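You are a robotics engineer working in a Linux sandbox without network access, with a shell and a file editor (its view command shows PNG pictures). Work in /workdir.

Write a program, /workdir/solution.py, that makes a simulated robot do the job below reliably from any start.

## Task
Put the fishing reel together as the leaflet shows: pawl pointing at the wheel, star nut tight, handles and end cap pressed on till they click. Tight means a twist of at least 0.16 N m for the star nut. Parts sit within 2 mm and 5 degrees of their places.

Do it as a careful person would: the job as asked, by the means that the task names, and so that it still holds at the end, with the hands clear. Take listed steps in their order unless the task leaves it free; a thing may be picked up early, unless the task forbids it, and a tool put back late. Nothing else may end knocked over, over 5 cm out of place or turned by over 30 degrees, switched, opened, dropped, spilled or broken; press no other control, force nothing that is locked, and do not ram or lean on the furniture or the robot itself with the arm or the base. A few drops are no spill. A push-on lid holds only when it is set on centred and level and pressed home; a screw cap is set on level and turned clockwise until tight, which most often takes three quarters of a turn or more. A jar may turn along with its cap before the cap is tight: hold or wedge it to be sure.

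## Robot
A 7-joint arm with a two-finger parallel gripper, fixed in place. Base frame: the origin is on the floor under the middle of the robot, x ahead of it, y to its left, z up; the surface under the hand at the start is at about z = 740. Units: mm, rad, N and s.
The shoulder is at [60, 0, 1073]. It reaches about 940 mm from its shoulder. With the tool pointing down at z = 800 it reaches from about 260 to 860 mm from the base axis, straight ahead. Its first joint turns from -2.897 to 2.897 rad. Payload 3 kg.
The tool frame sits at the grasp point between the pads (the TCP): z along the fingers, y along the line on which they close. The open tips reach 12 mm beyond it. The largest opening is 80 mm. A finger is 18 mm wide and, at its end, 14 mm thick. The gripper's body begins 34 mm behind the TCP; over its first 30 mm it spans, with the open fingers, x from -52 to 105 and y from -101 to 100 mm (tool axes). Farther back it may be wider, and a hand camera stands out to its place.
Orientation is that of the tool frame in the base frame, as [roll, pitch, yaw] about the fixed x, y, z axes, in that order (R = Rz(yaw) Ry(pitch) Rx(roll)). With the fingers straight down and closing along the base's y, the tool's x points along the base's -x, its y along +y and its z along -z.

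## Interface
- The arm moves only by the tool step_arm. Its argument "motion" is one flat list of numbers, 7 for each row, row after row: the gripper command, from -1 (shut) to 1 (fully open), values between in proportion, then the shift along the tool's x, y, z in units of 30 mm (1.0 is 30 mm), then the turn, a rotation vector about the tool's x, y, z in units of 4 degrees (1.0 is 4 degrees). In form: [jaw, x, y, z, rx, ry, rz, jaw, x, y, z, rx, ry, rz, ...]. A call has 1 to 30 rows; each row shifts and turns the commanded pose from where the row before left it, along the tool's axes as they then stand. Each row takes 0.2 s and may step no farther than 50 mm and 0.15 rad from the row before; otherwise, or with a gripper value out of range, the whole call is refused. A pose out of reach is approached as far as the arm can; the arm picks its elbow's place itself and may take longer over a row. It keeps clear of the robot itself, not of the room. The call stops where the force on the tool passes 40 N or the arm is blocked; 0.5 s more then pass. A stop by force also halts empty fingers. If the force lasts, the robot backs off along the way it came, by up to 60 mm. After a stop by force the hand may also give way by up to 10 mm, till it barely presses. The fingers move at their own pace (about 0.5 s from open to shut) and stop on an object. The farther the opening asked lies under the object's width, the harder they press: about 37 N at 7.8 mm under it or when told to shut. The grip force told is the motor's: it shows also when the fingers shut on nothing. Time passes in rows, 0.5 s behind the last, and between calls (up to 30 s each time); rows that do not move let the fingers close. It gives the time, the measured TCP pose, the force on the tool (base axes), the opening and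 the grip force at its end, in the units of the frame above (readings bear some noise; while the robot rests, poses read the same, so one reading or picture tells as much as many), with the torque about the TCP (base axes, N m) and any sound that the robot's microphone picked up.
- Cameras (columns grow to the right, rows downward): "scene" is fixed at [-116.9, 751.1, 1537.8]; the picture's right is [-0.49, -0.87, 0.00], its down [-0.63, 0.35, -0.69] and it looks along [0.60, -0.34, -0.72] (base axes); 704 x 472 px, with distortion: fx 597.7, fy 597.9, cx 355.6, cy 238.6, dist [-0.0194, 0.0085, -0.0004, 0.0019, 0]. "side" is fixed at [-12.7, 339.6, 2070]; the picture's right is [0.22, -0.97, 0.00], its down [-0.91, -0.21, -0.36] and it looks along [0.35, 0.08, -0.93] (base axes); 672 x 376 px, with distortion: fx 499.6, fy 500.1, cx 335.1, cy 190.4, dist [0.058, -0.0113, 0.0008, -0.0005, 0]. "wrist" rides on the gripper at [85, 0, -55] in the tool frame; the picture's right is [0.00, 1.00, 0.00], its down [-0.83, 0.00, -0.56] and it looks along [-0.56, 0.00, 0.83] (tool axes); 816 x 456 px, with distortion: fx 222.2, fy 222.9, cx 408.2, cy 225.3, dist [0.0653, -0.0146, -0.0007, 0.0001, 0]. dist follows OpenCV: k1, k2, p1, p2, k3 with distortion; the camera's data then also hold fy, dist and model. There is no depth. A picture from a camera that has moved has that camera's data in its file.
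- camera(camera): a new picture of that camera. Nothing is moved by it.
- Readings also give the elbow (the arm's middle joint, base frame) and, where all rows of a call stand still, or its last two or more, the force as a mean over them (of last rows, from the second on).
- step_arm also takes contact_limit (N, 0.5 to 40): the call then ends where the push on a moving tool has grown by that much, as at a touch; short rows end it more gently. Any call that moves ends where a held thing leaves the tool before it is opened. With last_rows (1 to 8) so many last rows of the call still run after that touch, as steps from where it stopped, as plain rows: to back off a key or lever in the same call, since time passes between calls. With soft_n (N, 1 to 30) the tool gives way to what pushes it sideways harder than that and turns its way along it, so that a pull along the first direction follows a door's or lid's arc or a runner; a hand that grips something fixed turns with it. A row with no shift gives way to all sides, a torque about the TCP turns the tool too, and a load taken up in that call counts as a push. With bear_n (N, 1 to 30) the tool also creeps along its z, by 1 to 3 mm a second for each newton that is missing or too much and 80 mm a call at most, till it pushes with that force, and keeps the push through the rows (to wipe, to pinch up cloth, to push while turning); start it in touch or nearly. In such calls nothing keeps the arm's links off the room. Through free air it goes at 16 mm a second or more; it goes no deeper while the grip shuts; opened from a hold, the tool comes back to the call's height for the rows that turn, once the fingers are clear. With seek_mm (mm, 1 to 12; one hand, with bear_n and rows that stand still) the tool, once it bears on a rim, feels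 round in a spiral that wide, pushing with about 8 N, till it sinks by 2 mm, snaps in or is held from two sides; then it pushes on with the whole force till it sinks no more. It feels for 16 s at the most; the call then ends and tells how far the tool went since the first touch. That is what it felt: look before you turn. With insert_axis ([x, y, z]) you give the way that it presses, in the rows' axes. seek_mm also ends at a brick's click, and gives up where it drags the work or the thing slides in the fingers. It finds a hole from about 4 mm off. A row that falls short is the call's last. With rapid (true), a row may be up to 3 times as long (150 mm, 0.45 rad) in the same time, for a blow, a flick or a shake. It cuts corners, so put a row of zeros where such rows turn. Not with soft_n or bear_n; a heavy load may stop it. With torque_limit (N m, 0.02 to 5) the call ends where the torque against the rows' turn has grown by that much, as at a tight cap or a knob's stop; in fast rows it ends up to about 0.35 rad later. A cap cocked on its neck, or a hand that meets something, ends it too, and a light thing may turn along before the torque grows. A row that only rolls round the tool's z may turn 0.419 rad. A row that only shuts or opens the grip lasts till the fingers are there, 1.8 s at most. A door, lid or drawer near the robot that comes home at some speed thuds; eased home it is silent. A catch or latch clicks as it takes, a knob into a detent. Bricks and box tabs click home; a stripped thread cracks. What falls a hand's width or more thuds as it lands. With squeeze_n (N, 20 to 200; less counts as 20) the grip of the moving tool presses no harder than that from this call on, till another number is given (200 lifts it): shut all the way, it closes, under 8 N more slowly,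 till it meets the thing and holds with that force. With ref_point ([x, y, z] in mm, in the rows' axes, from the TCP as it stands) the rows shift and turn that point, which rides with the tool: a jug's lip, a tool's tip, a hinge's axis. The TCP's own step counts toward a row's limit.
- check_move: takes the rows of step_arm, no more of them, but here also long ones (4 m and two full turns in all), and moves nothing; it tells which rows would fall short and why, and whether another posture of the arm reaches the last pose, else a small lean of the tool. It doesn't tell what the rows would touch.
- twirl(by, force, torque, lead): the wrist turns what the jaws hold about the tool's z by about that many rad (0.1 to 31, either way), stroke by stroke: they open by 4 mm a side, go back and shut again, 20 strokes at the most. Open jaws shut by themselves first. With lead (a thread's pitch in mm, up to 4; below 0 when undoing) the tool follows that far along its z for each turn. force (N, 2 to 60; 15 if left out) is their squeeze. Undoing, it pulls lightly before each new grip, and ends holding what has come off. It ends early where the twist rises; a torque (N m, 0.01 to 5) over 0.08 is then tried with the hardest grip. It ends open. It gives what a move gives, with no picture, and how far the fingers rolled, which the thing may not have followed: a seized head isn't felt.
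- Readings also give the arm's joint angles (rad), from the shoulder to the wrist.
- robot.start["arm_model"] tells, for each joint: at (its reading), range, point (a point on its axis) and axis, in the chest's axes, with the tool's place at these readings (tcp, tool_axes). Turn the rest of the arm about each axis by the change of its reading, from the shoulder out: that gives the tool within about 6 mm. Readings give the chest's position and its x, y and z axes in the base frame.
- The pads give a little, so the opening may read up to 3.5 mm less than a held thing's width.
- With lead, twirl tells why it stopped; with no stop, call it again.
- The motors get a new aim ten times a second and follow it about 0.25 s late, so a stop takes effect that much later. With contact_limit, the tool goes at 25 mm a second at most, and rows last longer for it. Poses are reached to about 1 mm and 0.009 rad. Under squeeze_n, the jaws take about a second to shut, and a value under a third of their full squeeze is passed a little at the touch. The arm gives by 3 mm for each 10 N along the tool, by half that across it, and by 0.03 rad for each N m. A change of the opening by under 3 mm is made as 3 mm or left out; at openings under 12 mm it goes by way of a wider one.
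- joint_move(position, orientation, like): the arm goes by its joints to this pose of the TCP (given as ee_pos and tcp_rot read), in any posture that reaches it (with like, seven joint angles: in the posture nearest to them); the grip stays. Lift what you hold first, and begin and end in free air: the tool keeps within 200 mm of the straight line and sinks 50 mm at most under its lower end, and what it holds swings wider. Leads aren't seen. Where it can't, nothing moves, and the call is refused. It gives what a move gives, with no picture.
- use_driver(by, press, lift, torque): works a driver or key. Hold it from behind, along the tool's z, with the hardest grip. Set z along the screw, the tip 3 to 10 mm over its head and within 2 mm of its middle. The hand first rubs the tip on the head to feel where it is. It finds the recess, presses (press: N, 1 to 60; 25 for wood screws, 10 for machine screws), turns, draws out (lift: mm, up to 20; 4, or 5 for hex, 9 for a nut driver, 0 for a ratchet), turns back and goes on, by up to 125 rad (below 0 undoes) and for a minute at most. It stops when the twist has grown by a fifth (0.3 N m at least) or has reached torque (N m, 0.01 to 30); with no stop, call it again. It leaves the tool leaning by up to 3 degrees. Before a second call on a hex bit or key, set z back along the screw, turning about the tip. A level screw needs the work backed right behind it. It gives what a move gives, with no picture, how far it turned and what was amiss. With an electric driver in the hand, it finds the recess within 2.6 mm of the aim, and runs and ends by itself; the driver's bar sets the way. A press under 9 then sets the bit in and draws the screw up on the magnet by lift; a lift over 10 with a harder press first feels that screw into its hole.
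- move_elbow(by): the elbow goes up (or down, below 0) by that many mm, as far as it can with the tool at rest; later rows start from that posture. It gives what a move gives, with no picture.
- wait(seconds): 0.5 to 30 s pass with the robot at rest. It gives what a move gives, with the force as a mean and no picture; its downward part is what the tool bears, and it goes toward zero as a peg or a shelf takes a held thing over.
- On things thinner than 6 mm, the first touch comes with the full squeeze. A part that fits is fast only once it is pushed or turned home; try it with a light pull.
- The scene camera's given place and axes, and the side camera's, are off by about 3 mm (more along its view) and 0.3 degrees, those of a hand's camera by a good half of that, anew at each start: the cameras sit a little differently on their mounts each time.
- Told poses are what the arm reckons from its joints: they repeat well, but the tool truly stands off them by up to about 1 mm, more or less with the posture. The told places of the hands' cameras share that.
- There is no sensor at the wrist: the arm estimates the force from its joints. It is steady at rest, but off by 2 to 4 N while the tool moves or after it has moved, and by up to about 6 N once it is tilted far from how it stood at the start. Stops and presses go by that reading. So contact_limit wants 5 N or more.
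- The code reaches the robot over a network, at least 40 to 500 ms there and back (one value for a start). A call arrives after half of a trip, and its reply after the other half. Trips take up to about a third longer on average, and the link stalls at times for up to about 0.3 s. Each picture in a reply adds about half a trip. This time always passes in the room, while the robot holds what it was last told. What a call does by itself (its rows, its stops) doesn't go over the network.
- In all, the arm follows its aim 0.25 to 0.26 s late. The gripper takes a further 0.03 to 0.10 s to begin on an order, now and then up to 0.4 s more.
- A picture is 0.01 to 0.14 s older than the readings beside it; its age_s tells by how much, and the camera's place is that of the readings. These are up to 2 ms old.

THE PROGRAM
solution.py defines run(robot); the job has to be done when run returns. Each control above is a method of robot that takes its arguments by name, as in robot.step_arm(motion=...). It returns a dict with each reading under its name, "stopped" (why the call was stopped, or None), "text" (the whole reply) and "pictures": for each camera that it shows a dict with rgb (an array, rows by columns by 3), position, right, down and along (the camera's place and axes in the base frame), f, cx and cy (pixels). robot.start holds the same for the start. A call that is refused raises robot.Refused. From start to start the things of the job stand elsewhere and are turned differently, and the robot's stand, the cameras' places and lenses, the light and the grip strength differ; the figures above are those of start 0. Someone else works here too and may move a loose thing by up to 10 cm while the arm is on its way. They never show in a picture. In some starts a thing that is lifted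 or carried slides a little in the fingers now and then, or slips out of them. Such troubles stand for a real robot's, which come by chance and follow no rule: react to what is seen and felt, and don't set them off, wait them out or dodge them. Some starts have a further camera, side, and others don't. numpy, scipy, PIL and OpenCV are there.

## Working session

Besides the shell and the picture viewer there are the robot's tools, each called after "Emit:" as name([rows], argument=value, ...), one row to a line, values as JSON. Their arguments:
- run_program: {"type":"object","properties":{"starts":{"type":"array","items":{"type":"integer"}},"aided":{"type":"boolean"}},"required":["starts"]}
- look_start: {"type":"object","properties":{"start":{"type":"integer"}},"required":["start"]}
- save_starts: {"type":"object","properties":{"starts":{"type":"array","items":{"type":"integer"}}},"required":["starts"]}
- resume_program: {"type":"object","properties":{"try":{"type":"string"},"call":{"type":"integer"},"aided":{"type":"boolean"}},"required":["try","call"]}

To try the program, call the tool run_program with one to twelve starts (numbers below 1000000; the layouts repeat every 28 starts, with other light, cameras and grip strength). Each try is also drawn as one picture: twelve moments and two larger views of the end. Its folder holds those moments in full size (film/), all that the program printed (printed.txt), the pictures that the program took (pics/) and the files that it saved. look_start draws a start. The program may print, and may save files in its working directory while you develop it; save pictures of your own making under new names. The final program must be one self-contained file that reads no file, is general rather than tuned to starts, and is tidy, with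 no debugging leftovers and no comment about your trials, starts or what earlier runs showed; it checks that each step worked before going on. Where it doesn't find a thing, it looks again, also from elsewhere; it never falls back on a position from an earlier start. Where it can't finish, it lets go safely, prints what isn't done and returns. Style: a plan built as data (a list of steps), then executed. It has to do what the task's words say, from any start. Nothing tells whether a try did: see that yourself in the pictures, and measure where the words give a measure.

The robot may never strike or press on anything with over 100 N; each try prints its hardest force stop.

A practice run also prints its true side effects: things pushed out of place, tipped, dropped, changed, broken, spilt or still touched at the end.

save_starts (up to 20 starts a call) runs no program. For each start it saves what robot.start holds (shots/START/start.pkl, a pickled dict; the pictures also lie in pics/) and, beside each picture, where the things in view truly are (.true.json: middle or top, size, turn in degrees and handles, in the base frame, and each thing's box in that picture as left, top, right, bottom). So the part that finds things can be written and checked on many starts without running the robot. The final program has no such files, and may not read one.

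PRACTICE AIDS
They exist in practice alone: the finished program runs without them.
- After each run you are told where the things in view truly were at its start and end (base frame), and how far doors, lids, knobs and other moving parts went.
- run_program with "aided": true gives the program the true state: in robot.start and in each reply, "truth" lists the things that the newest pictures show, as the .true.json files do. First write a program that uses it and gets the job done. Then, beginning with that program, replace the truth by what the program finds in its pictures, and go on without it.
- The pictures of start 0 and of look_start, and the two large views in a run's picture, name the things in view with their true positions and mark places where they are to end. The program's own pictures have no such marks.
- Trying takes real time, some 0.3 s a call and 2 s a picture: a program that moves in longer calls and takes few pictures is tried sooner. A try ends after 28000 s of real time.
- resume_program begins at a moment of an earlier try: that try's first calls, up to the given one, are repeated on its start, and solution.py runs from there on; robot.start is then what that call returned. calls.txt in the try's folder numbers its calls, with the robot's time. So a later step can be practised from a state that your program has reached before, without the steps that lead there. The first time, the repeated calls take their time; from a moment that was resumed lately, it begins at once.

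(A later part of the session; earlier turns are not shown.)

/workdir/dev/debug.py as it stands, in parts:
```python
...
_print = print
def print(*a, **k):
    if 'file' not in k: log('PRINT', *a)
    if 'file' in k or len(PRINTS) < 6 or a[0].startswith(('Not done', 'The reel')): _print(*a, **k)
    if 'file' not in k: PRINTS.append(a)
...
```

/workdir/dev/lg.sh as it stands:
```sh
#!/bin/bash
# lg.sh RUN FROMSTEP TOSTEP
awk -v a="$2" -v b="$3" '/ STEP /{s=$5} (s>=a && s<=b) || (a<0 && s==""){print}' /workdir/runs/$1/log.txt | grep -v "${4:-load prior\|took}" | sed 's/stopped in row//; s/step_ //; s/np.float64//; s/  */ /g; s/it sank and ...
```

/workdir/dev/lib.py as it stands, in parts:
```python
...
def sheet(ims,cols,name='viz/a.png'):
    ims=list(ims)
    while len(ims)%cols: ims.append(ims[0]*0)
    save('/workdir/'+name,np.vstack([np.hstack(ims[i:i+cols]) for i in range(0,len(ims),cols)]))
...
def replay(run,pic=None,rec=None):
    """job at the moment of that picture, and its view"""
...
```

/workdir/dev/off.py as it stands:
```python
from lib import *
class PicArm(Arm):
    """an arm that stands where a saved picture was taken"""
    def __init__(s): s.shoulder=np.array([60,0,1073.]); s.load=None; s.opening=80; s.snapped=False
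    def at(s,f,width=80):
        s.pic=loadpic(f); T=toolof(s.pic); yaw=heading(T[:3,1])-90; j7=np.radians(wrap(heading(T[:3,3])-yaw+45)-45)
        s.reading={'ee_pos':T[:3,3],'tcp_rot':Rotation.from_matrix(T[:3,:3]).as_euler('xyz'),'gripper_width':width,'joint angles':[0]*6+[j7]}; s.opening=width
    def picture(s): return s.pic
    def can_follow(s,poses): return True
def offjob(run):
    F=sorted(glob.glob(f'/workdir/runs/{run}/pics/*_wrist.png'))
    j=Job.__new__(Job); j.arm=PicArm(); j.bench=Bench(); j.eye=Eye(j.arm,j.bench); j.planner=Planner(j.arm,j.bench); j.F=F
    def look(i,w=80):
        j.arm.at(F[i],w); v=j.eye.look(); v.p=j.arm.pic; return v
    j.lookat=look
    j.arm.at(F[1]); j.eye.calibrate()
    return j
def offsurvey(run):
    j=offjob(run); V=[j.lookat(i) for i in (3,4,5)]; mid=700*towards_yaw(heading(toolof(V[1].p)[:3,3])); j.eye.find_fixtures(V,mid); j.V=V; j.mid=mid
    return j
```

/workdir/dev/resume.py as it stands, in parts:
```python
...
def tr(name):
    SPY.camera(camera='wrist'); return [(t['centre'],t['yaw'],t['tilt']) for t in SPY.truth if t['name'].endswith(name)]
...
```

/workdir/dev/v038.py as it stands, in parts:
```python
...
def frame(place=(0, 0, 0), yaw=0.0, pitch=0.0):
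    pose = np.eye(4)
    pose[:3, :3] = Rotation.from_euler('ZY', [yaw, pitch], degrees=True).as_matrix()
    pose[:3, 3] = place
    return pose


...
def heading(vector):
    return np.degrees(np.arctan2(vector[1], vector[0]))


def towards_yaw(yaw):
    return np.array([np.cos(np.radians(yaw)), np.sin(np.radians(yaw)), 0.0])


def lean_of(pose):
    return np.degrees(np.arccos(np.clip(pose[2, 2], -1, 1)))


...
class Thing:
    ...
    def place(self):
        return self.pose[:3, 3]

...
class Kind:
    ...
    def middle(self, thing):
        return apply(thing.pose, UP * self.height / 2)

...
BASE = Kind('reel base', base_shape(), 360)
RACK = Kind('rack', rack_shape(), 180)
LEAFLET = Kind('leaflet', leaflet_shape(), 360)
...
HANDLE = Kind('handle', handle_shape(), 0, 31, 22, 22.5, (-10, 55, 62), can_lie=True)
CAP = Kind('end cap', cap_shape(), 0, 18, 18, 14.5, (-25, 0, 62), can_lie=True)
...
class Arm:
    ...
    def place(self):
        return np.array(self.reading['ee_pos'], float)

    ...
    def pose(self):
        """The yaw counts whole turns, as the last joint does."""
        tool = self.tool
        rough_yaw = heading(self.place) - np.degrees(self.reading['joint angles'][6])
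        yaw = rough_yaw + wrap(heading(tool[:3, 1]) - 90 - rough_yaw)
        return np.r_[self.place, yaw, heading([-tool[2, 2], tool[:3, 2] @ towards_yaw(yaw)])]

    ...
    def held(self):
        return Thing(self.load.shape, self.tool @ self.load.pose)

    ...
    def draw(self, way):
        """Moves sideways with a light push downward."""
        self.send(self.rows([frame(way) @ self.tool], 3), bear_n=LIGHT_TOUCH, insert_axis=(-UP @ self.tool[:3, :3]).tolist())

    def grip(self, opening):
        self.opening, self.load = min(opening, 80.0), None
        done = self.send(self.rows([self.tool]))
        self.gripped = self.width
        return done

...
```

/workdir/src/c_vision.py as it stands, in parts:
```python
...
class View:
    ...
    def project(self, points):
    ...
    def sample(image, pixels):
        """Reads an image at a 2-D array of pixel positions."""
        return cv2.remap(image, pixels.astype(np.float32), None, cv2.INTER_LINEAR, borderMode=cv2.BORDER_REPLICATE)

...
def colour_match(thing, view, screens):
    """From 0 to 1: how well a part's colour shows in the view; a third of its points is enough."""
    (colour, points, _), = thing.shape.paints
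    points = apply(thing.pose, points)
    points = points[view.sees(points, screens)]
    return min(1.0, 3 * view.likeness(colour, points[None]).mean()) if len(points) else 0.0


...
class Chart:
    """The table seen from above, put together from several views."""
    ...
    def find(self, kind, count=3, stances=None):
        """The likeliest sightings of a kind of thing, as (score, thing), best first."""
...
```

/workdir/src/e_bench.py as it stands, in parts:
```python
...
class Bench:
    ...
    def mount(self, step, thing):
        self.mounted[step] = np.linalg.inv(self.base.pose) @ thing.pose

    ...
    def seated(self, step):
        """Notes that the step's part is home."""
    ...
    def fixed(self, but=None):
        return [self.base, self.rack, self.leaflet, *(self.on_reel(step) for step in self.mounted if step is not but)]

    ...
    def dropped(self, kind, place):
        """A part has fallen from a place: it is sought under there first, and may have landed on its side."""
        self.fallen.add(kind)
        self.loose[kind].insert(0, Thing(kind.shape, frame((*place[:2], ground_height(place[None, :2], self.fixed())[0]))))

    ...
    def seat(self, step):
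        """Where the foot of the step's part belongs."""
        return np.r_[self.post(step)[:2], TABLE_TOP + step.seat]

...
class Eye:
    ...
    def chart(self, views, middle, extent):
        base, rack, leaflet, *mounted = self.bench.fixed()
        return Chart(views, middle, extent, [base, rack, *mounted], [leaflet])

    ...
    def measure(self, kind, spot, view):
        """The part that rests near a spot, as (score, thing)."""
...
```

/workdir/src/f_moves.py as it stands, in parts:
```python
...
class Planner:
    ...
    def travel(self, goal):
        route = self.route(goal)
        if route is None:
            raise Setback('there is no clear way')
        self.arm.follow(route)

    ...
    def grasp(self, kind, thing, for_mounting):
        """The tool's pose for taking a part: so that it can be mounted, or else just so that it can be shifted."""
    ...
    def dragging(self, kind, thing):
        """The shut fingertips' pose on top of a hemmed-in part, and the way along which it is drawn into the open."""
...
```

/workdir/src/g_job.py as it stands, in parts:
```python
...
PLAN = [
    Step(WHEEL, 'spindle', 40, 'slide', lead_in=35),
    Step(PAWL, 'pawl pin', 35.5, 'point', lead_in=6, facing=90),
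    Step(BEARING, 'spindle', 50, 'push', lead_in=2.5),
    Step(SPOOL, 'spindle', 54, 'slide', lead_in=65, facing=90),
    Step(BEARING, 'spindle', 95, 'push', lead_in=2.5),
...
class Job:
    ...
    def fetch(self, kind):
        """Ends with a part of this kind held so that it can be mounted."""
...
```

```bash
cd /workdir/dev; export OMP_NUM_THREADS=1; cat > t44.py <<'EOF'
from off import *
j=offjob('038_start111'); b=j.bench
v=j.lookat(2); s,base=Chart([v],700*towards_yaw(30),700).find(BASE,1)[0]; print(s,base.place,heading(base.place))
for idx in ((3,4,5),(6,7,8),(9,10,11)):
  V=[j.lookat(i) for i in idx]
  for d in (0,.1,-.1):
    mid=700*towards_yaw(heading(base.place)+d); c=Chart(V,mid,600); B=c.find(BASE,1); R=c.find(RACK,3)
    P=lambda L:[(round(float(s),2),t.place[:2].round().tolist(),round(t.yaw)) for s,t in L]
    print(idx,d,P(B),P(R),'\n    ',P(c.find(LEAFLET,4,[[frame(yaw=B[0][1].yaw+t) for t in range(-30,31,5)]])))
sheet([cv2.resize(j.lookat(i).p['rgb'][::-1,::-1],(612,342)) for i in (4,7,10,22)],2)
EOF
python3 t44.py
```

```text
0.8271715986144589 [702.51 -30.71 740.  ] -2.5031183335936236
(3, 4, 5) 0 [(0.69, [701.0, -30.0], -180)] [(0.8, [740.0, 190.0], 0), (0.61, [740.0, 149.0], 0), (0.47, [740.0, 232.0], 0)] 
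     [(0.74, [272.0, -403.0], -180), (0.6, [272.0, 355.0], 180), (0.54, [271.0, 307.0], 180), (0.51, [271.0, 279.0], 180)]
(3, 4, 5) 0.1 [(0.77, [701.0, -30.0], 0)] [(0.8, [740.0, 190.0], 0), (0.6, [740.0, 149.0], 0), (0.47, [740.0, 229.0], 0)] 
     [(0.83, [869.0, -13.0], 0), (0.56, [870.0, 109.0], 0), (0.55, [869.0, 71.0], 0), (0.47, [869.0, -134.0], 0)]
(3, 4, 5) -0.1 [(0.77, [701.0, -30.0], 0)] [(0.8, [740.0, 190.0], 0), (0.6, [740.0, 149.0], 0), (0.47, [740.0, 229.0], 0)] 
     [(0.83, [869.0, -13.0], 0), (0.56, [870.0, 109.0], 0), (0.55, [869.0, 71.0], 0), (0.47, [869.0, -134.0], 0)]
(6, 7, 8) 0 [(0.68, [701.0, -30.0], -180)] [(0.79, [740.0, 190.0], 0), (0.56, [740.0, 157.0], 0), (0.52, [740.0, 216.0], 0)] 
     [(0.64, [275.0, -264.0], 180), (0.63, [275.0, -123.0], 180), (0.62, [274.0, -355.0], 180), (0.59, [274.0, -386.0], -180)]
(6, 7, 8) 0.1 [(0.68, [701.0, -30.0], -180)] [(0.79, [740.0, 190.0], 0), (0.56, [740.0, 157.0], 0), (0.51, [740.0, 225.0], 0)] 
     [(0.65, [275.0, -282.0], 180), (0.63, [275.0, -250.0], 180), (0.6, [274.0, -363.0], 180), (0.59, [274.0, -386.0], -180)]
(6, 7, 8) -0.1 [(0.68, [701.0, -30.0], -180)] [(0.79, [740.0, 190.0], 0), (0.56, [740.0, 157.0], 0), (0.5, [740.0, 225.0], 0)] 
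     [(0.64, [275.0, -282.0], 180), (0.63, [275.0, -122.0], 180), (0.62, [275.0, -250.0], 180), (0.6, [274.0, -366.0], 180)]
(9, 10, 11) 0 [(0.66, [702.0, -30.0], 0)] [(0.32, [631.0, -22.0], -1), (0.2, [640.0, 31.0], 156), (0.19, [759.0, 34.0], 74)] 
     [(0.54, [868.0, 19.0], 1), (0.54, [869.0, -19.0], 1), (0.53, [868.0, -1.0], 1), (0.5, [868.0, 42.0], 0)]
(9, 10, 11) 0.1 [(0.66, [702.0, -30.0], 0)] [(0.33, [632.0, -22.0], -1), (0.26, [717.0, 33.0], 94), (0.2, [759.0, 35.0], 73)] 
     [(0.53, [868.0, 17.0], 1), (0.53, [869.0, -23.0], 1), (0.52, [869.0, -42.0], 1), (0.52, [868.0, 36.0], 0)]
(9, 10, 11) -0.1 [(0.66, [702.0, -30.0], 0)] [(0.32, [631.0, -22.0], -1), (0.25, [717.0, 33.0], 94), (0.22, [639.0, 31.0], 156)] 
     [(0.53, [868.0, 17.0], 1), (0.52, [869.0, -23.0], 1), (0.51, [868.0, 37.0], 1)]
```

View /workdir/viz/a.png

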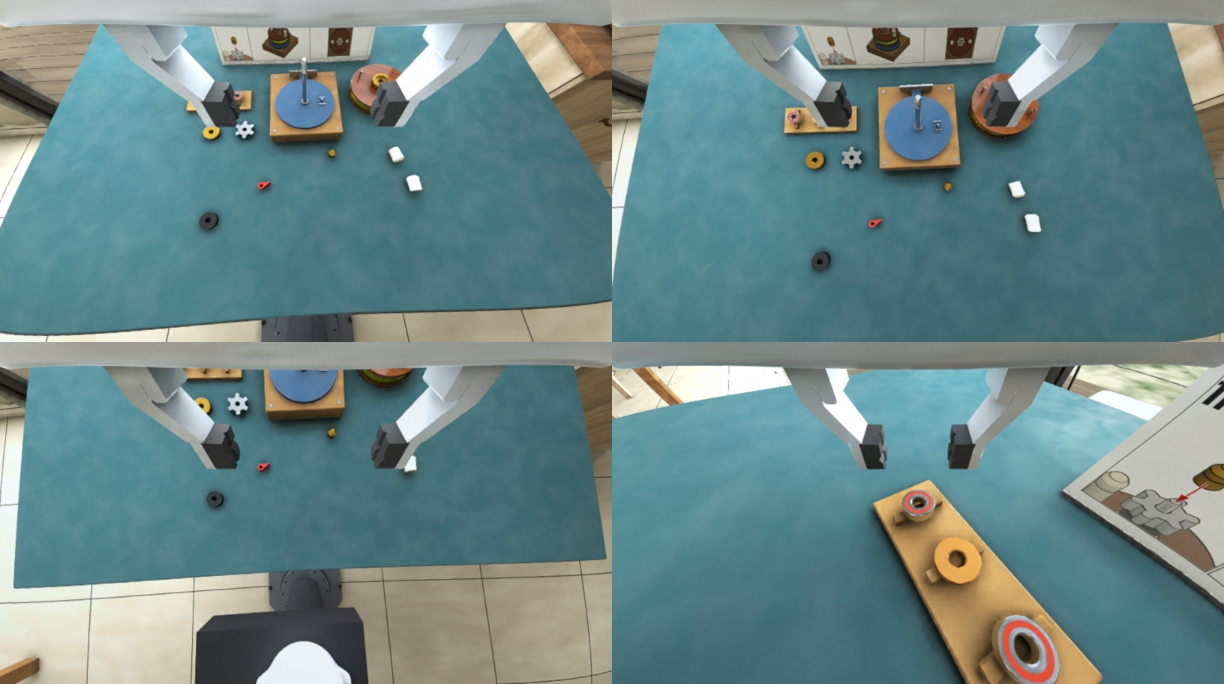

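```bash
cd /workdir; awk '$1>=225 && $1<=300{printf "%s:%s ", $1, substr($4,1,5)}' runs/038_start108/calls.txt; echo; W=150 dev/lg.sh 039_start108 8 9 | grep "plan\|check\|STEP"; cd dev; export OMP_NUM_THREADS=1; python3 - <<'EOF'
from off import *
for run,n in (('038_start108',22),('038_start109',26)):
    j=offjob(run); print(run)
    for i,f in list(enumerate(j.F))[-n:]: j.arm.at(f); print(i,f[-13:-10],j.arm.pose.round().astype(int).tolist(),end=' | ')
    print()
EOF
```

```text
225:twirl 226:step_ 227:camer 228:check 229:step_ 230:camer 231:check 232:step_ 233:camer 234:check 235:step_ 236:camer 237:check 238:step_ 239:camer 240:check 241:step_ 242:camer 243:check 244:step_ 245:camer 246:check 247:step_ 248:camer 249:check 250:step_ 251:camer 252:check 253:step_ 254:step_ 255:step_ 256:step_ 257:step_ 258:step_ 259:check 260:step_ 261:camer 262:check 263:step_ 264:step_ 265:step_ 266:step_ 267:check 268:step_ 269:camer 270:check 271:step_ 272:step_ 273:step_ 274:step_ 275:step_ 276:step_ 277:check 278:step_ 279:camer 280:check 281:step_ 282:step_ 283:step_ 284:step_ 285:check 286:step_ 287:camer 288:check 289:step_ 290:step_ 291:step_ 292:step_ 293:step_ 294:step_ 295:step_ 296:step_ 297:check 298:step_ 299:camer 300:check 
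227 p40 576s STEP 8 handle on the right pin
227 p40 576s plan grasp None (True,)
227 p40 576s plan grasp None (False,)
227 p40 576s plan viewing None 
227 p40 576s plan grasp None (True,)
227 p40 576s plan grasp None (False,)
227 p40 576s plan viewing None 
228 p40 576s plan grasp [ 152. -454.4 757.5 -84.9 -32.5] (True,)
231 p41 581s plan grasp [ 154. -454.7 757.5 -84.7 -32.5] (True,)
239 p41 594s plan viewing [ 437.9 -480.4 926. -60. 0. ] 
242 p42 599s plan viewing [ 437.7 -480.4 926. 0. 0. ] 
245 p43 604s plan mounting [ 394.5 -518.3 846.7 10. 55. ] 
255 p46 621s plan pressing [ 398. -516.9 867. -50. 0. ] 
267 p47 637s plan viewing [ 437.9 -479.9 926. -60. 0. ] 
269 p48 641s STEP 9 handle on the left pin
279 p51 654s plan grasp [ 116.7 -583.1 757.5 -12.5 -32.5] (True,)
281 p52 661s plan grasp None (True,)
282 p52 661s plan grasp [ 104.2 -580.1 753.5 -11.7 0. ] (False,)
284 p53 665s plan grasp None (True,)
285 p53 665s plan grasp [ 104. -580.3 753.5 -11.7 0. ] (False,)
292 p53 677s plan parking [ 100. -575. 753.2 -90. 2.4] 
299 p53 690s plan grasp [ 99.4 -574.3 757.6 89.8 -35.2] (True,)
302 p54 697s plan grasp [ 104.8 -574.8 757.5 89.8 -32.4] (True,)
309 p54 709s plan viewing [ 437.5 -480.1 926. -30. 0. ] 
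312 p55 715s plan mounting [ 478. -439.4 846.2 -100. 55.2] 
322 p58 732s plan pressing [ 477.9 -443.3 867. -50. 0. ] 
334 p59 748s plan viewing [ 438.1 -480.2 926. -60. 0. ] 
337 p60 751s plan viewing [ 438. -480.2 926. 0. 0. ] 
348 p61 768s plan viewing [ 438. -480.6 926. -30. 0. ] 
351 p62 772s plan viewing [ 438.1 -480.4 926. -90. 0. ] 
038_start108
38 254 [439, -480, 878, -40, 0] | 39 258 [437, -478, 913, -40, 0] | 40 268 [439, -479, 911, -40, -1] | 41 271 [559, -268, 1030, -86, -15] | 42 274 [404, -443, 1030, -48, -25] | 43 277 [217, -581, 1029, -9, -15] | 44 280 [155, -453, 812, -85, -32] | 45 283 [-18, -417, 1030, -93, -30] | 46 287 [276, -304, 1029, -48, -30] | 47 290 [420, -19, 1029, -3, -30] | 48 293 [225, -501, 813, -22, -33] | 49 303 [438, -480, 927, -30, 0] | 50 312 [300, -324, 812, -30, -35] | 51 322 [438, -479, 926, -30, 0] | 52 331 [300, -326, 813, -30, -35] | 53 343 [439, -478, 926, -30, 0] | 54 352 [300, -324, 812, -30, -35] | 55 362 [438, -479, 926, -30, 0] | 56 375 [300, -325, 812, -30, -35] | 57 386 [439, -480, 926, -30, 0] | 58 395 [302, -324, 813, -30, -35] | 59 406 [438, -479, 926, -30, 0] | 
038_start109
75 446 [689, 145, 823, 91, -33] | 76 449 [708, 125, 820, 91, -38] | 77 452 [585, 205, 1030, -41, -15] | 78 455 [599, -28, 1030, -3, -25] | 79 458 [563, -259, 1028, 35, -15] | 80 461 [750, 36, 900, 90, 0] | 81 465 [596, -130, 859, 0, 0] | 82 468 [582, 205, 1030, -40, -14] | 83 471 [600, -29, 1029, -3, -25] | 84 474 [562, -259, 1030, 35, -15] | 85 477 [593, -126, 859, 0, 0] | 86 480 [751, 27, 898, 90, 0] | 87 484 [281, -309, 1029, -48, -30] | 88 487 [409, -19, 1030, -3, -30] | 89 490 [309, 282, 1029, 42, -30] | 90 493 [592, -130, 858, 0, 0] | 91 496 [599, -123, 886, 0, 0] | 92 500 [583, 205, 1030, -40, -15] | 93 503 [598, -29, 1030, -3, -25] | 94 506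 [563, -259, 1031, 35, -15] | 95 509 [597, -129, 858, 0, 0] | 96 512 [750, 48, 898, 90, 0] | 97 515 [282, -312, 1028, -48, -30] | 98 518 [409, -19, 1030, -2, -30] | 99 521 [310, 283, 1030, 42, -30] | 100 525 [590, -131, 859, 0, 0] | 
```

View /workdir/runs/038_start108/film.png

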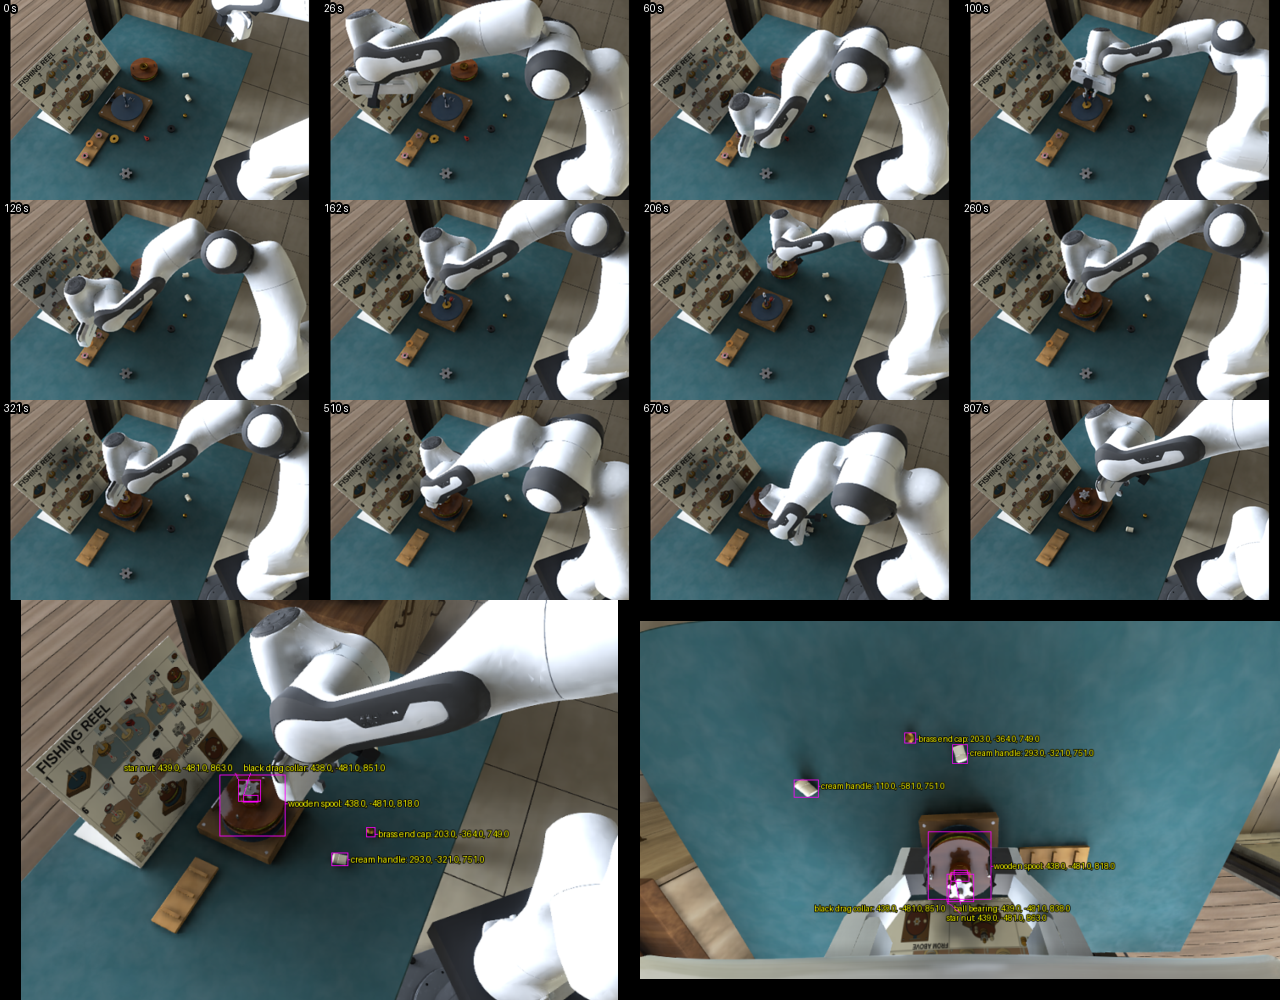

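```bash
cd /workdir/dev; export OMP_NUM_THREADS=1; cat >> off.py <<'EOF'
def built(j,n):
    b=j.bench
    for st in PLAN[:n]:
        b.mount(st,Thing(st.part.shape,frame(b.seat(st),b.base.yaw+(st.facing or 0)))); b.seated(st)
EOF
cat > t45.py <<'EOF'
from off import *
j=offsurvey('038_start108'); b=j.bench; built(j,8); print(b.base.place,b.base.yaw)
P=lambda L:[(round(float(s),2),HANDLE.middle(t).round().tolist(),round(lean_of(t.pose))) for s,t in L]
for idx in ((41,42,43),(45,46,47)):
    V=[j.lookat(i,60) for i in idx]; print(idx,P(j.eye.chart(V,700*towards_yaw(heading(b.base.place)),600).find(HANDLE,4)))
ims=[]
for i,spot in ((44,(154,-448,751)),(48,(154,-448,751)),(50,(293,-321,751))):
    v=j.lookat(i,33); s,t=j.eye.measure(HANDLE,np.array(spot,float),v); print(i,s,t and (HANDLE.middle(t),lean_of(t.pose),heading(t.pose[:3,2]),colour_match(t,v,b.fixed())),v.sample(v.tones,v.project(np.array([[spot]],float)))-v.table_tone)
    ims.append(draw(v.p,v,[t],size=400,pad=25))
j=offsurvey('038_start109'); b=j.bench; built(j,10); b.fallen.add(CAP)
for i,f in list(enumerate(j.F))[62:76]: j.arm.at(f); print(i,f[-13:-10],j.arm.pose.round().astype(int).tolist(),end=' | ')
for i in (81,85,91):
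    v=j.lookat(i,29); s,t=j.eye.measure(CAP,np.array([593,-127,750.]),v); print('\n',i,s,t and (CAP.middle(t),lean_of(t.pose),heading(t.pose[:3,2])),j.planner.grasp(CAP,t,True),j.planner.grasp(CAP,t,False),j.planner.dragging(CAP,t),end='')
    ims.append(draw(v.p,v,[t],size=400,pad=45))
sheet(ims,3)
EOF
python3 t45.py
```

```text
[ 436.6  -481.33  740.  ] -45.61348334717775
(41, 42, 43) [(0.64, [153.0, -446.0, 753.0], 88), (0.6, [110.0, -581.0, 752.0], 88), (0.54, [322.0, 10.0, 751.0], 88), (0.46, [729.0, -443.0, 751.0], 88)]
(45, 46, 47) [(0.72, [221.0, -498.0, 751.0], 88), (0.59, [111.0, -576.0, 758.0], 88), (0.36, [400.0, -523.0, 834.0], 88), (0.36, [742.0, 77.0, 751.0], 88)]
44 6.0246265876423226e-05 (array([ 143.94, -458.58,  751.37]), np.float64(87.50115115402284), np.float64(-175.4589514021001), np.float64(0.0005852494399423971)) [[[ 0.01 -0.01 -0.24]]]
48 1.0724866935897378e-05 (array([ 160.2 , -450.49,  751.37]), np.float64(87.50111769453932), np.float64(-165.41897319895068), np.float64(0.00021092238307264842)) [[[-0.01 -0.02 -0.31]]]
50 0.6542553191489362 (array([ 293.21, -320.75,  751.37]), np.float64(87.49638058902423), np.float64(-29.83436097757328), 1.0) [[[ 0.43 -0.16  0.6 ]]]
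62 389 [649, 24, 901, 0, 0] | 63 392 [650, -30, 925, 0, 0] | 64 395 [475, -140, 809, -15, -6] | 65 407 [648, -30, 926, 0, 0] | 66 410 [602, -60, 894, 0, 18] | 67 414 [584, 205, 1030, -41, -15] | 68 417 [599, -29, 1030, -3, -25] | 69 420 [564, -260, 1030, 35, -15] | 70 423 [595, -129, 858, 0, 0] | 71 426 [751, 34, 897, 90, 0] | 72 429 [706, 114, 826, 2, -20] | 73 432 [674, 246, 823, -3, 0] | 74 443 [694, 140, 820, 2, -25] | 75 446 [689, 145, 823, 91, -33] | 
 81 0.012503855084820933 (array([ 594.6 , -128.34,  749.23]), np.float64(87.50293440826142), np.float64(-41.06043702706985)) None None None
 85 0.3225806451612903 (array([ 593.2 , -127.36,  749.23]), np.float64(87.50043676897941), np.float64(147.75769448416702)) None None None
 91 0.38016528925619836 (array([ 593.31, -127.45,  749.23]), np.float64(87.49862466465342), np.float64(-159.3427519073641)) None None None
```

View /workdir/viz/a.png

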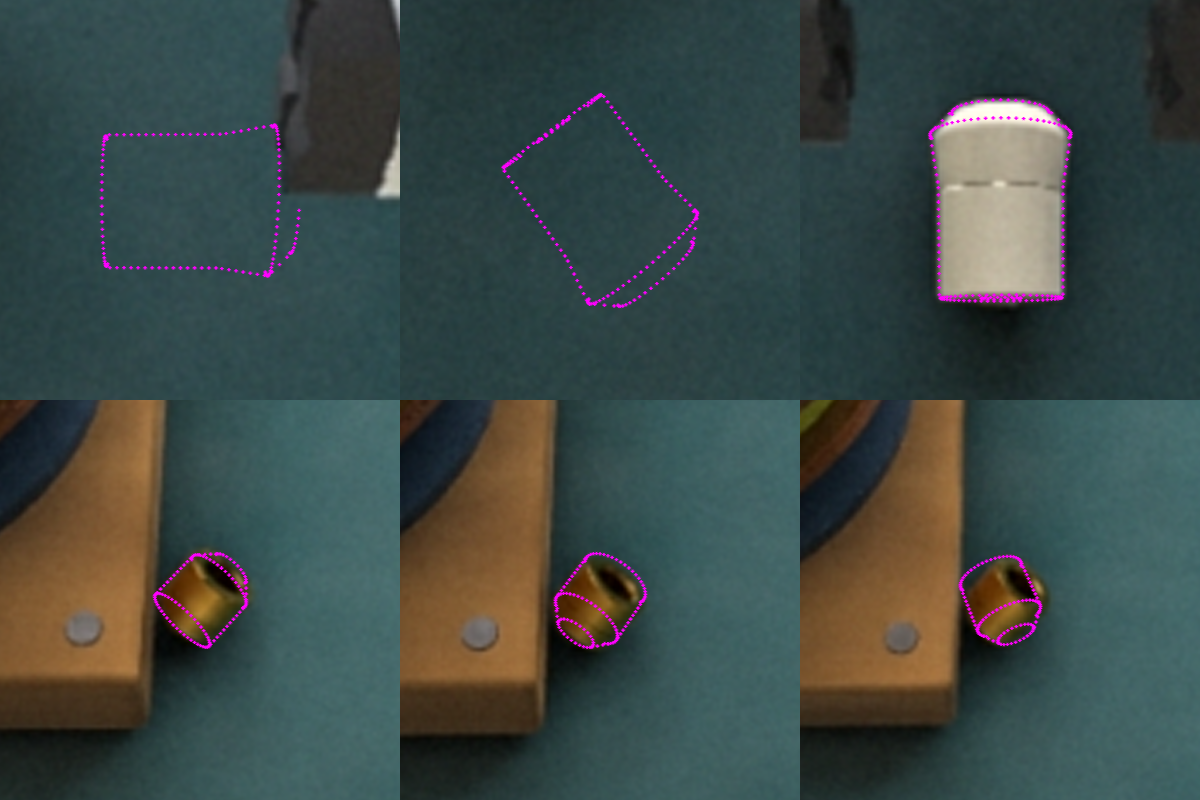

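```bash
cd /workdir; cat > /tmp/x1.py <<'EOF'
def experiment(j):
    arm,b,pl=j.arm,j.bench,j.planner; rng=np.random.default_rng(1)
    for i in range(7):
        try:
            j.searches=0; j.fetch(CAP)
            spot=np.r_[480,-140+30*i%100,800+rng.uniform(0,60),0,(-30,25,-45,10,28,-20,0)[i]]
            pl.travel(spot); place=arm.held.place; ln=lean_of(arm.held.pose); arm.grip(50); SPY.wait(seconds=2)
            pl.travel(np.r_[spot[:2],900,0,0]); _print(i,'dropped at lean',round(ln),tr('cap'),[t['size'] for t in SPY.truth if t['name'].endswith('cap')]); b.dropped(CAP,place)
        except Setback as e: _print(i,e,tr('cap'))
EOF
python3 dev/resume.py 039_start109 s10 /tmp/x1.py
```

```text
call 338
```

Emit:
resume_program(try="039_start109", call=338, aided=true)

```text
start 109: the program ran to its end; ended at 1103 s after 248 calls; force stops 0; side effects: rl cap is still touched; picture: runs/040_start109/film.png
truly, at the start (base frame, mm): toothed click wheel middle [611.0, 124.0, 745.0], turned -95.0 degrees; ball bearing middle [690.0, 240.0, 759.0], turned -90.0 degrees; wooden spool middle [698.0, -227.0, 763.0], turned -175.0 degrees; ball bearing middle [690.0, 140.0, 759.0], turned -90.0 degrees; leather drag washer middle [690.0, 190.0, 757.0], turned -90.0 degrees; black drag collar middle [650.0, 341.0, 744.0], turned 88.0 degrees; red pawl middle [490.0, -15.0, 746.0], turned -68.0 degrees; star nut middle [369.0, 224.0, 746.0], turned -47.0 degrees; brass end cap middle [476.0, -138.0, 749.0], turned 139.0 degrees; cream handle middle [403.0, -134.0, 751.0], turned -40.0 degrees; cream handle middle [427.0, -275.0, 751.0], turned -170.0 degrees
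truly, at the end (base frame, mm): toothed click wheel middle [650.0, -30.0, 785.0], turned -108.0 degrees; ball bearing middle [650.0, -30.0, 839.0], turned -122.0 degrees; wooden spool middle [650.0, -30.0, 817.0], turned -88.0 degrees; ball bearing middle [650.0, -30.0, 794.0], turned -124.0 degrees; leather drag washer middle [650.0, -30.0, 845.0], turned -107.0 degrees; black drag collar middle [650.0, -30.0, 851.0], turned 72.0 degrees; red pawl middle [650.0, -65.0, 782.0], turned -91.0 degrees; star nut middle [650.0, -30.0, 862.0], turned -60.0 degrees; brass end cap middle [540.0, -103.0, 769.0], turned 84.0 degrees; cream handle middle [648.0, 24.0, 840.0], turned 122.0 degrees; cream handle middle [652.0, -84.0, 840.0], turned -118.0 degrees; reel leaflet middle [893.0, -46.0, 873.0], turned -90.0 degrees
0 dropped at lean 24 [([411.0, -136.0, 749.0], 87.0, 90)] [[18.0, 18.0, 18.0]]
1 dropped at lean 25 [([403.0, -68.0, 749.0], 171.0, 0)] [[18.0, 18.0, 18.0]]
2 the end cap slipped out of the fingers [([387.0, -47.0, 749.0], -117.0, 90)]
3 no pose for laying the end cap down is in reach [([385.0, -50.0, 769.0], -122.0, 89)]
4 no pose for laying the end cap down is in reach [([412.0, -75.0, 769.0], -127.0, 89)]
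5 dropped at lean 70 [([551.0, -110.0, 749.0], 160.0, 180)] [[18.0, 18.0, 18.0]]
6 no pose for laying the end cap down is in reach [([540.0, -103.0, 769.0], 84.0, 90)]
clock 1102.3 real 410 cpu 114
```

```bash
cd /workdir; grep -v "load prior" runs/040_start109/log.txt | sed 's/stopped in row//; s/step_ //; s/np.float64//; s/  */ /g' | cut -c1-150 | awk 'NR<=75'; cat > /tmp/x2.py <<'EOF'
def run(robot):
    r=robot.camera(camera='scene'); print([t for t in r['truth'] if 'cap' in t['name']])
EOF
cp /tmp/x2.py solution.py; tail -2 runs/038_start109/calls.txt
```

```text
 1 p0 0s plan grasp [ 476.1 -139.2 755. -15. -6. ] (True,)
 3 p1 658s measure end cap 0.78 [ 476.8 -138.3 749. ] lean 0 ERR [ 0.8 -0.3 0. ] tilt 0
 4 p1 658s plan grasp [ 476.8 -138.3 754.6 -15. -6. ] (True,)
 10 p1 667s took w 16.8
 11 p1 669s release [-175. -109.4 -61.6]
 16 p2 675s plan grasp [ 474. -139.5 754.5 -15. 0. ] (True,)
 18 p3 678s measure end cap 0.0 None
 18 p3 678s measure end cap 0.36 [ 411.2 -136.4 749.2] lean 87 ERR [ 0.2 -0.4 0.2] tilt 90 dyaw 90
 18 p3 678s measure end cap 0.19 [569.3 -82.3 777. ] lean 180 ERR [158.3 53.7 28. ] tilt 90 dyaw 89
 27 p6 691s sight {'end cap': [[409.0, -136.0, 740.0], [727.0, 60.0, 777.0]]}
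 28 p6 691s plan grasp [ 409. -136.1 755.8 -15. -14. ] (True,)
 30 p7 699s measure end cap 0.6 [ 410.4 -136.8 749.2] lean 87 ERR [-0.6 -0.8 0.2] tilt 90 dyaw 91
 31 p7 699s plan grasp [ 415.9 -137. 757.7 -2.2 -37.5] (True,)
 33 p8 702s measure end cap 0.48 [ 410.6 -136.8 749. ] lean 0 ERR [-0.4 -0.8 0. ] tilt 90
 34 p8 702s plan grasp [ 410.6 -136.8 756.7 -15. -22. ] (True,)
 36 p9 706s measure end cap 0.57 [ 410.7 -136.5 749.2] lean 88 ERR [-0.3 -0.5 0.2] tilt 90 dyaw 91
 37 p9 706s plan grasp [ 416.2 -136.7 757.7 -2.3 -37.5] (True,)
 41 p9 713s [ 416.7 -136.2 755.3] F [-1.3 -1.5 3.6] w 28.5 5: TOUCH 
 43 p9 715s took w 16.8
 44 p9 719s release [-170. -80.4 -39.2]
 45 p9 720s [ 480.2 -110.5 857.2] F [-1.6 0.4 -1.6] w 49.8 ['heard: thud'] 
 49 p10 725s plan grasp [ 478.9 -110.6 754.5 0. 0. ] (True,)
 51 p11 728s measure end cap 0.0 None
 51 p11 728s measure end cap 0.66 [403. -66.9 749. ] lean 0 ERR [0. 1.1 0. ] tilt 0
 51 p11 728s measure end cap 0.14 [ 596.1 -106.1 777. ] lean 0 ERR [193.1 -38.1 28. ] tilt 0
 52 p11 728s plan grasp [403. -66.9 754.5 -0. 0. ] (True,)
 54 p12 734s measure end cap 0.85 [403. -67.6 749. ] lean 0 ERR [-0. 0.4 0. ] tilt 0
 55 p12 734s plan grasp [403. -67.6 754.5 0. -0. ] (True,)
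 60 p12 742s took w 17.1
 61 p12 744s [455.7 -75. 829. ] F [-1.4 -0.6 1.9] w 0.0 8: the held thing left the tool 
 61 p12 744s release [-201. -44.9 -62.9]
 63 p13 745s plan grasp None (True,)
 63 p13 745s plan grasp None (False,)
 64 p13 745s plan viewing [732.8 53.4 852. 30. 0. ] 
 66 p14 749s measure end cap 0.24 [734.6 42.5 777.2] lean 88 ERR [347.6 89.5 28.2] tilt 90 dyaw -63
 66 p14 749s measure end cap 0.39 [669.6 208.5 756.7] lean 88 ERR [282.6 255.5 7.7] tilt 90 dyaw -62
 66 p14 749s measure end cap 0.27 [707. 118.2 756.7] lean 88 ERR [320. 165.2 7.7] tilt 90 dyaw 27
 66 p14 749s plan grasp None (True,)
 67 p14 749s plan grasp [675.1 208.5 768.5 0.6 0. ] (False,)
 69 p15 755s measure end cap 0.37 [681.8 202.9 756.7] lean 87 ERR [294.8 249.9 7.7] tilt 90 dyaw -154
 69 p15 755s measure end cap 0.33 [697.4 128. 756.7] lean 88 ERR [310.4 175. 7.7] tilt 90 dyaw -61
 69 p15 755s measure end cap 0.26 [661.2 255.1 756.7] lean 87 ERR [274.2 302.1 7.7] tilt 90 dyaw -62
 78 p18 768s sight {'end cap': [[386.0, -48.0, 740.0], [726.0, 60.0, 776.0]]}
 79 p18 768s plan grasp [385.6 -48.2 755.8 0. -14. ] (True,)
 81 p19 777s measure end cap 0.71 [386.5 -47.5 749.2] lean 87 ERR [-0.5 -0.5 0.2] tilt 90 dyaw -93
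 82 p19 777s plan grasp [391.3 -50.2 757.8 -30.1 -41.5] (True,)
 84 p20 780s measure end cap 0.48 [386.2 -49. 749.2] lean 88 ERR [-0.8 -2. 0.2] tilt 90 dyaw -1
 85 p20 780s plan grasp [388.8 -44.1 757.8 62.2 -41.5] (True,)
 87 p21 785s measure end cap 0.52 [385. -48.8 749. ] lean 180 ERR [-2. -1.8 0. ] tilt 90 dyaw 100
 87 p21 785s plan grasp None (True,)
 88 p21 785s plan grasp [385. -48.8 757.3 150. 28. ] (False,)
 93 p21 798s [385. -49.6 754.9] F [-3.8 -2.4 2.7] w 27.9 6: TOUCH 
 95 p21 800s took w 17.1
 95 p21 800s plan parking None 
 96 p22 800s plan grasp None (True,)
 96 p22 800s plan grasp None (False,)
 97 p22 800s plan viewing [732.7 54.3 851.8 30. 0. ] 
 99 p23 807s measure end cap 0.25 [734.2 43.5 777.2] lean 88 ERR [324.2 115.5 28.2] tilt 90 dyaw -35
 99 p23 807s measure end cap 0.0 [664.7 209.7 756.7] lean 88 ERR [254.7 281.7 7.7] tilt 90 dyaw 145
 99 p23 807s measure end cap 0.28 [706.7 216.8 756.7] lean 87 ERR [296.7 288.8 7.7] tilt 90 dyaw 56
108 p26 821s sight {'end cap': [[411.0, -74.0, 742.0], [726.0, 61.0, 777.0]]}
109 p26 821s plan grasp [411.4 -73.8 756.3 -0. -18. ] (True,)
111 p27 829s measure end cap 0.38 [406.5 -73.4 749. ] lean 180 ERR [-3.5 -1.4 0. ] tilt 90 dyaw -103
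111 p27 829s measure end cap 0.38 [406.5 -73.5 749. ] lean 180 ERR [-3.5 -1.5 0. ] tilt 90 dyaw -95
111 p27 829s plan grasp None (True,)
111 p27 829s plan grasp None (False,)
112 p27 829s plan viewing [732.4 54.5 852. 30. 0. ] 
114 p28 835s measure end cap 0.24 [734.2 43.4 777.2] lean 88 ERR [324.2 115.4 28.2] tilt 90 dyaw -36
114 p28 835s measure end cap 0.35 [655.9 216.6 756.7] lean 88 ERR [245.9 288.6 7.7] tilt 90 dyaw -35
114 p28 835s measure end cap 0.29 [703.8 194.7 764.2] lean 88 ERR [293.8 266.7 15.2] tilt 90 dyaw 57
123 p31 850s sight {'end cap': [[414.0, -81.0, 748.0], [754.0, 36.0, 748.0]]}
124 p31 850s plan grasp [406.6 -68.9 757.7 119.7 -37.5] (True,)
126 p32 861s measure end cap 0.41 [408.9 -72.9 749. ] lean 180 ERR [-1.1 -0.9 0. ] tilt 90 dyaw 162
126 p32 861s measure end cap 0.39 [407.7 -73.6 749. ] lean 180 ERR [-2.3 -1.6 0. ] tilt 90 dyaw -7
126 p32 861s plan grasp None (True,)
478 882.6 s camera
479 892.9 s step_arm
```

Emit:
resume_program(try="038_start109", call=479, aided=true)

```text
start 109: the program ran to its end; ended at 893 s after 1 calls; force stops 0; side effects: none; picture: runs/041_start109/film.png
truly, at the start (base frame, mm): toothed click wheel middle [611.0, 124.0, 745.0], turned -95.0 degrees; ball bearing middle [690.0, 240.0, 759.0], turned -90.0 degrees; wooden spool middle [698.0, -227.0, 763.0], turned -175.0 degrees; ball bearing middle [690.0, 140.0, 759.0], turned -90.0 degrees; leather drag washer middle [690.0, 190.0, 757.0], turned -90.0 degrees; black drag collar middle [650.0, 341.0, 744.0], turned 88.0 degrees; red pawl middle [490.0, -15.0, 746.0], turned -68.0 degrees; star nut middle [369.0, 224.0, 746.0], turned -47.0 degrees; brass end cap middle [476.0, -138.0, 749.0], turned 139.0 degrees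; cream handle middle [403.0, -134.0, 751.0], turned -40.0 degrees; cream handle middle [427.0, -275.0, 751.0], turned -170.0 degrees
truly, at the end (base frame, mm): toothed click wheel middle [650.0, -30.0, 785.0], turned -106.0 degrees; ball bearing middle [650.0, -30.0, 838.0], turned 138.0 degrees; wooden spool middle [650.0, -31.0, 817.0], turned -91.0 degrees; ball bearing middle [650.0, -30.0, 794.0], turned -117.0 degrees; leather drag washer middle [650.0, -30.0, 844.0], turned -104.0 degrees; black drag collar middle [650.0, -30.0, 851.0], turned 75.0 degrees; red pawl middle [650.0, -64.0, 782.0], turned -91.0 degrees; star nut middle [650.0, -30.0, 862.0], turned -60.0 degrees; brass end cap middle [593.0, -127.0, 750.0], turned 79.0 degrees; cream handle middle [651.0, 23.0, 840.0], turned 122.0 degrees; cream handle middle [649.0, -85.0, 840.0], turned -119.0 degrees
[{'name': 'brass end cap', 'centre': [593.0, -127.0, 750.0], 'size': [18.0, 18.0, 18.0], 'yaw': 79.0, 'tilt': 134, 'foot_top_z': [735.0, 765.0]}]
```

```bash
cd /workdir/dev; export OMP_NUM_THREADS=1; cat > t46.py <<'EOF'
from lib import *
ims=[]
for p in (3,7,8,9,12,19,20,21):
    j,v=replay('040_start109',p); T=[t for t in j.r['truth'] if 'cap' in t['name']][0]
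    c=v.project(np.array([T['centre']],float))[0]; h=36; k=300/(2*h)
    im=cv2.warpAffine(v.p['rgb'],np.array([[-k,0,150+k*c[0]],[0,-k,150+k*c[1]]]),(300,300),flags=cv2.INTER_CUBIC)
    cv2.putText(im,f"p{p} y{T['yaw']:.0f} t{T['tilt']} cam{j.arm.pose[3]:.0f},{j.arm.pose[4]:.0f}",(4,16),0,.55,(255,255,255),1); ims.append(im)
sheet(ims,4); print(T)
EOF
python3 t46.py
```

```text
{'name': 'brass end cap', 'centre': [387.0, -47.0, 749.0], 'size': [18.0, 18.0, 18.0], 'yaw': -117.0, 'tilt': 90, 'foot_top_z': [736.0, 761.0]}
```

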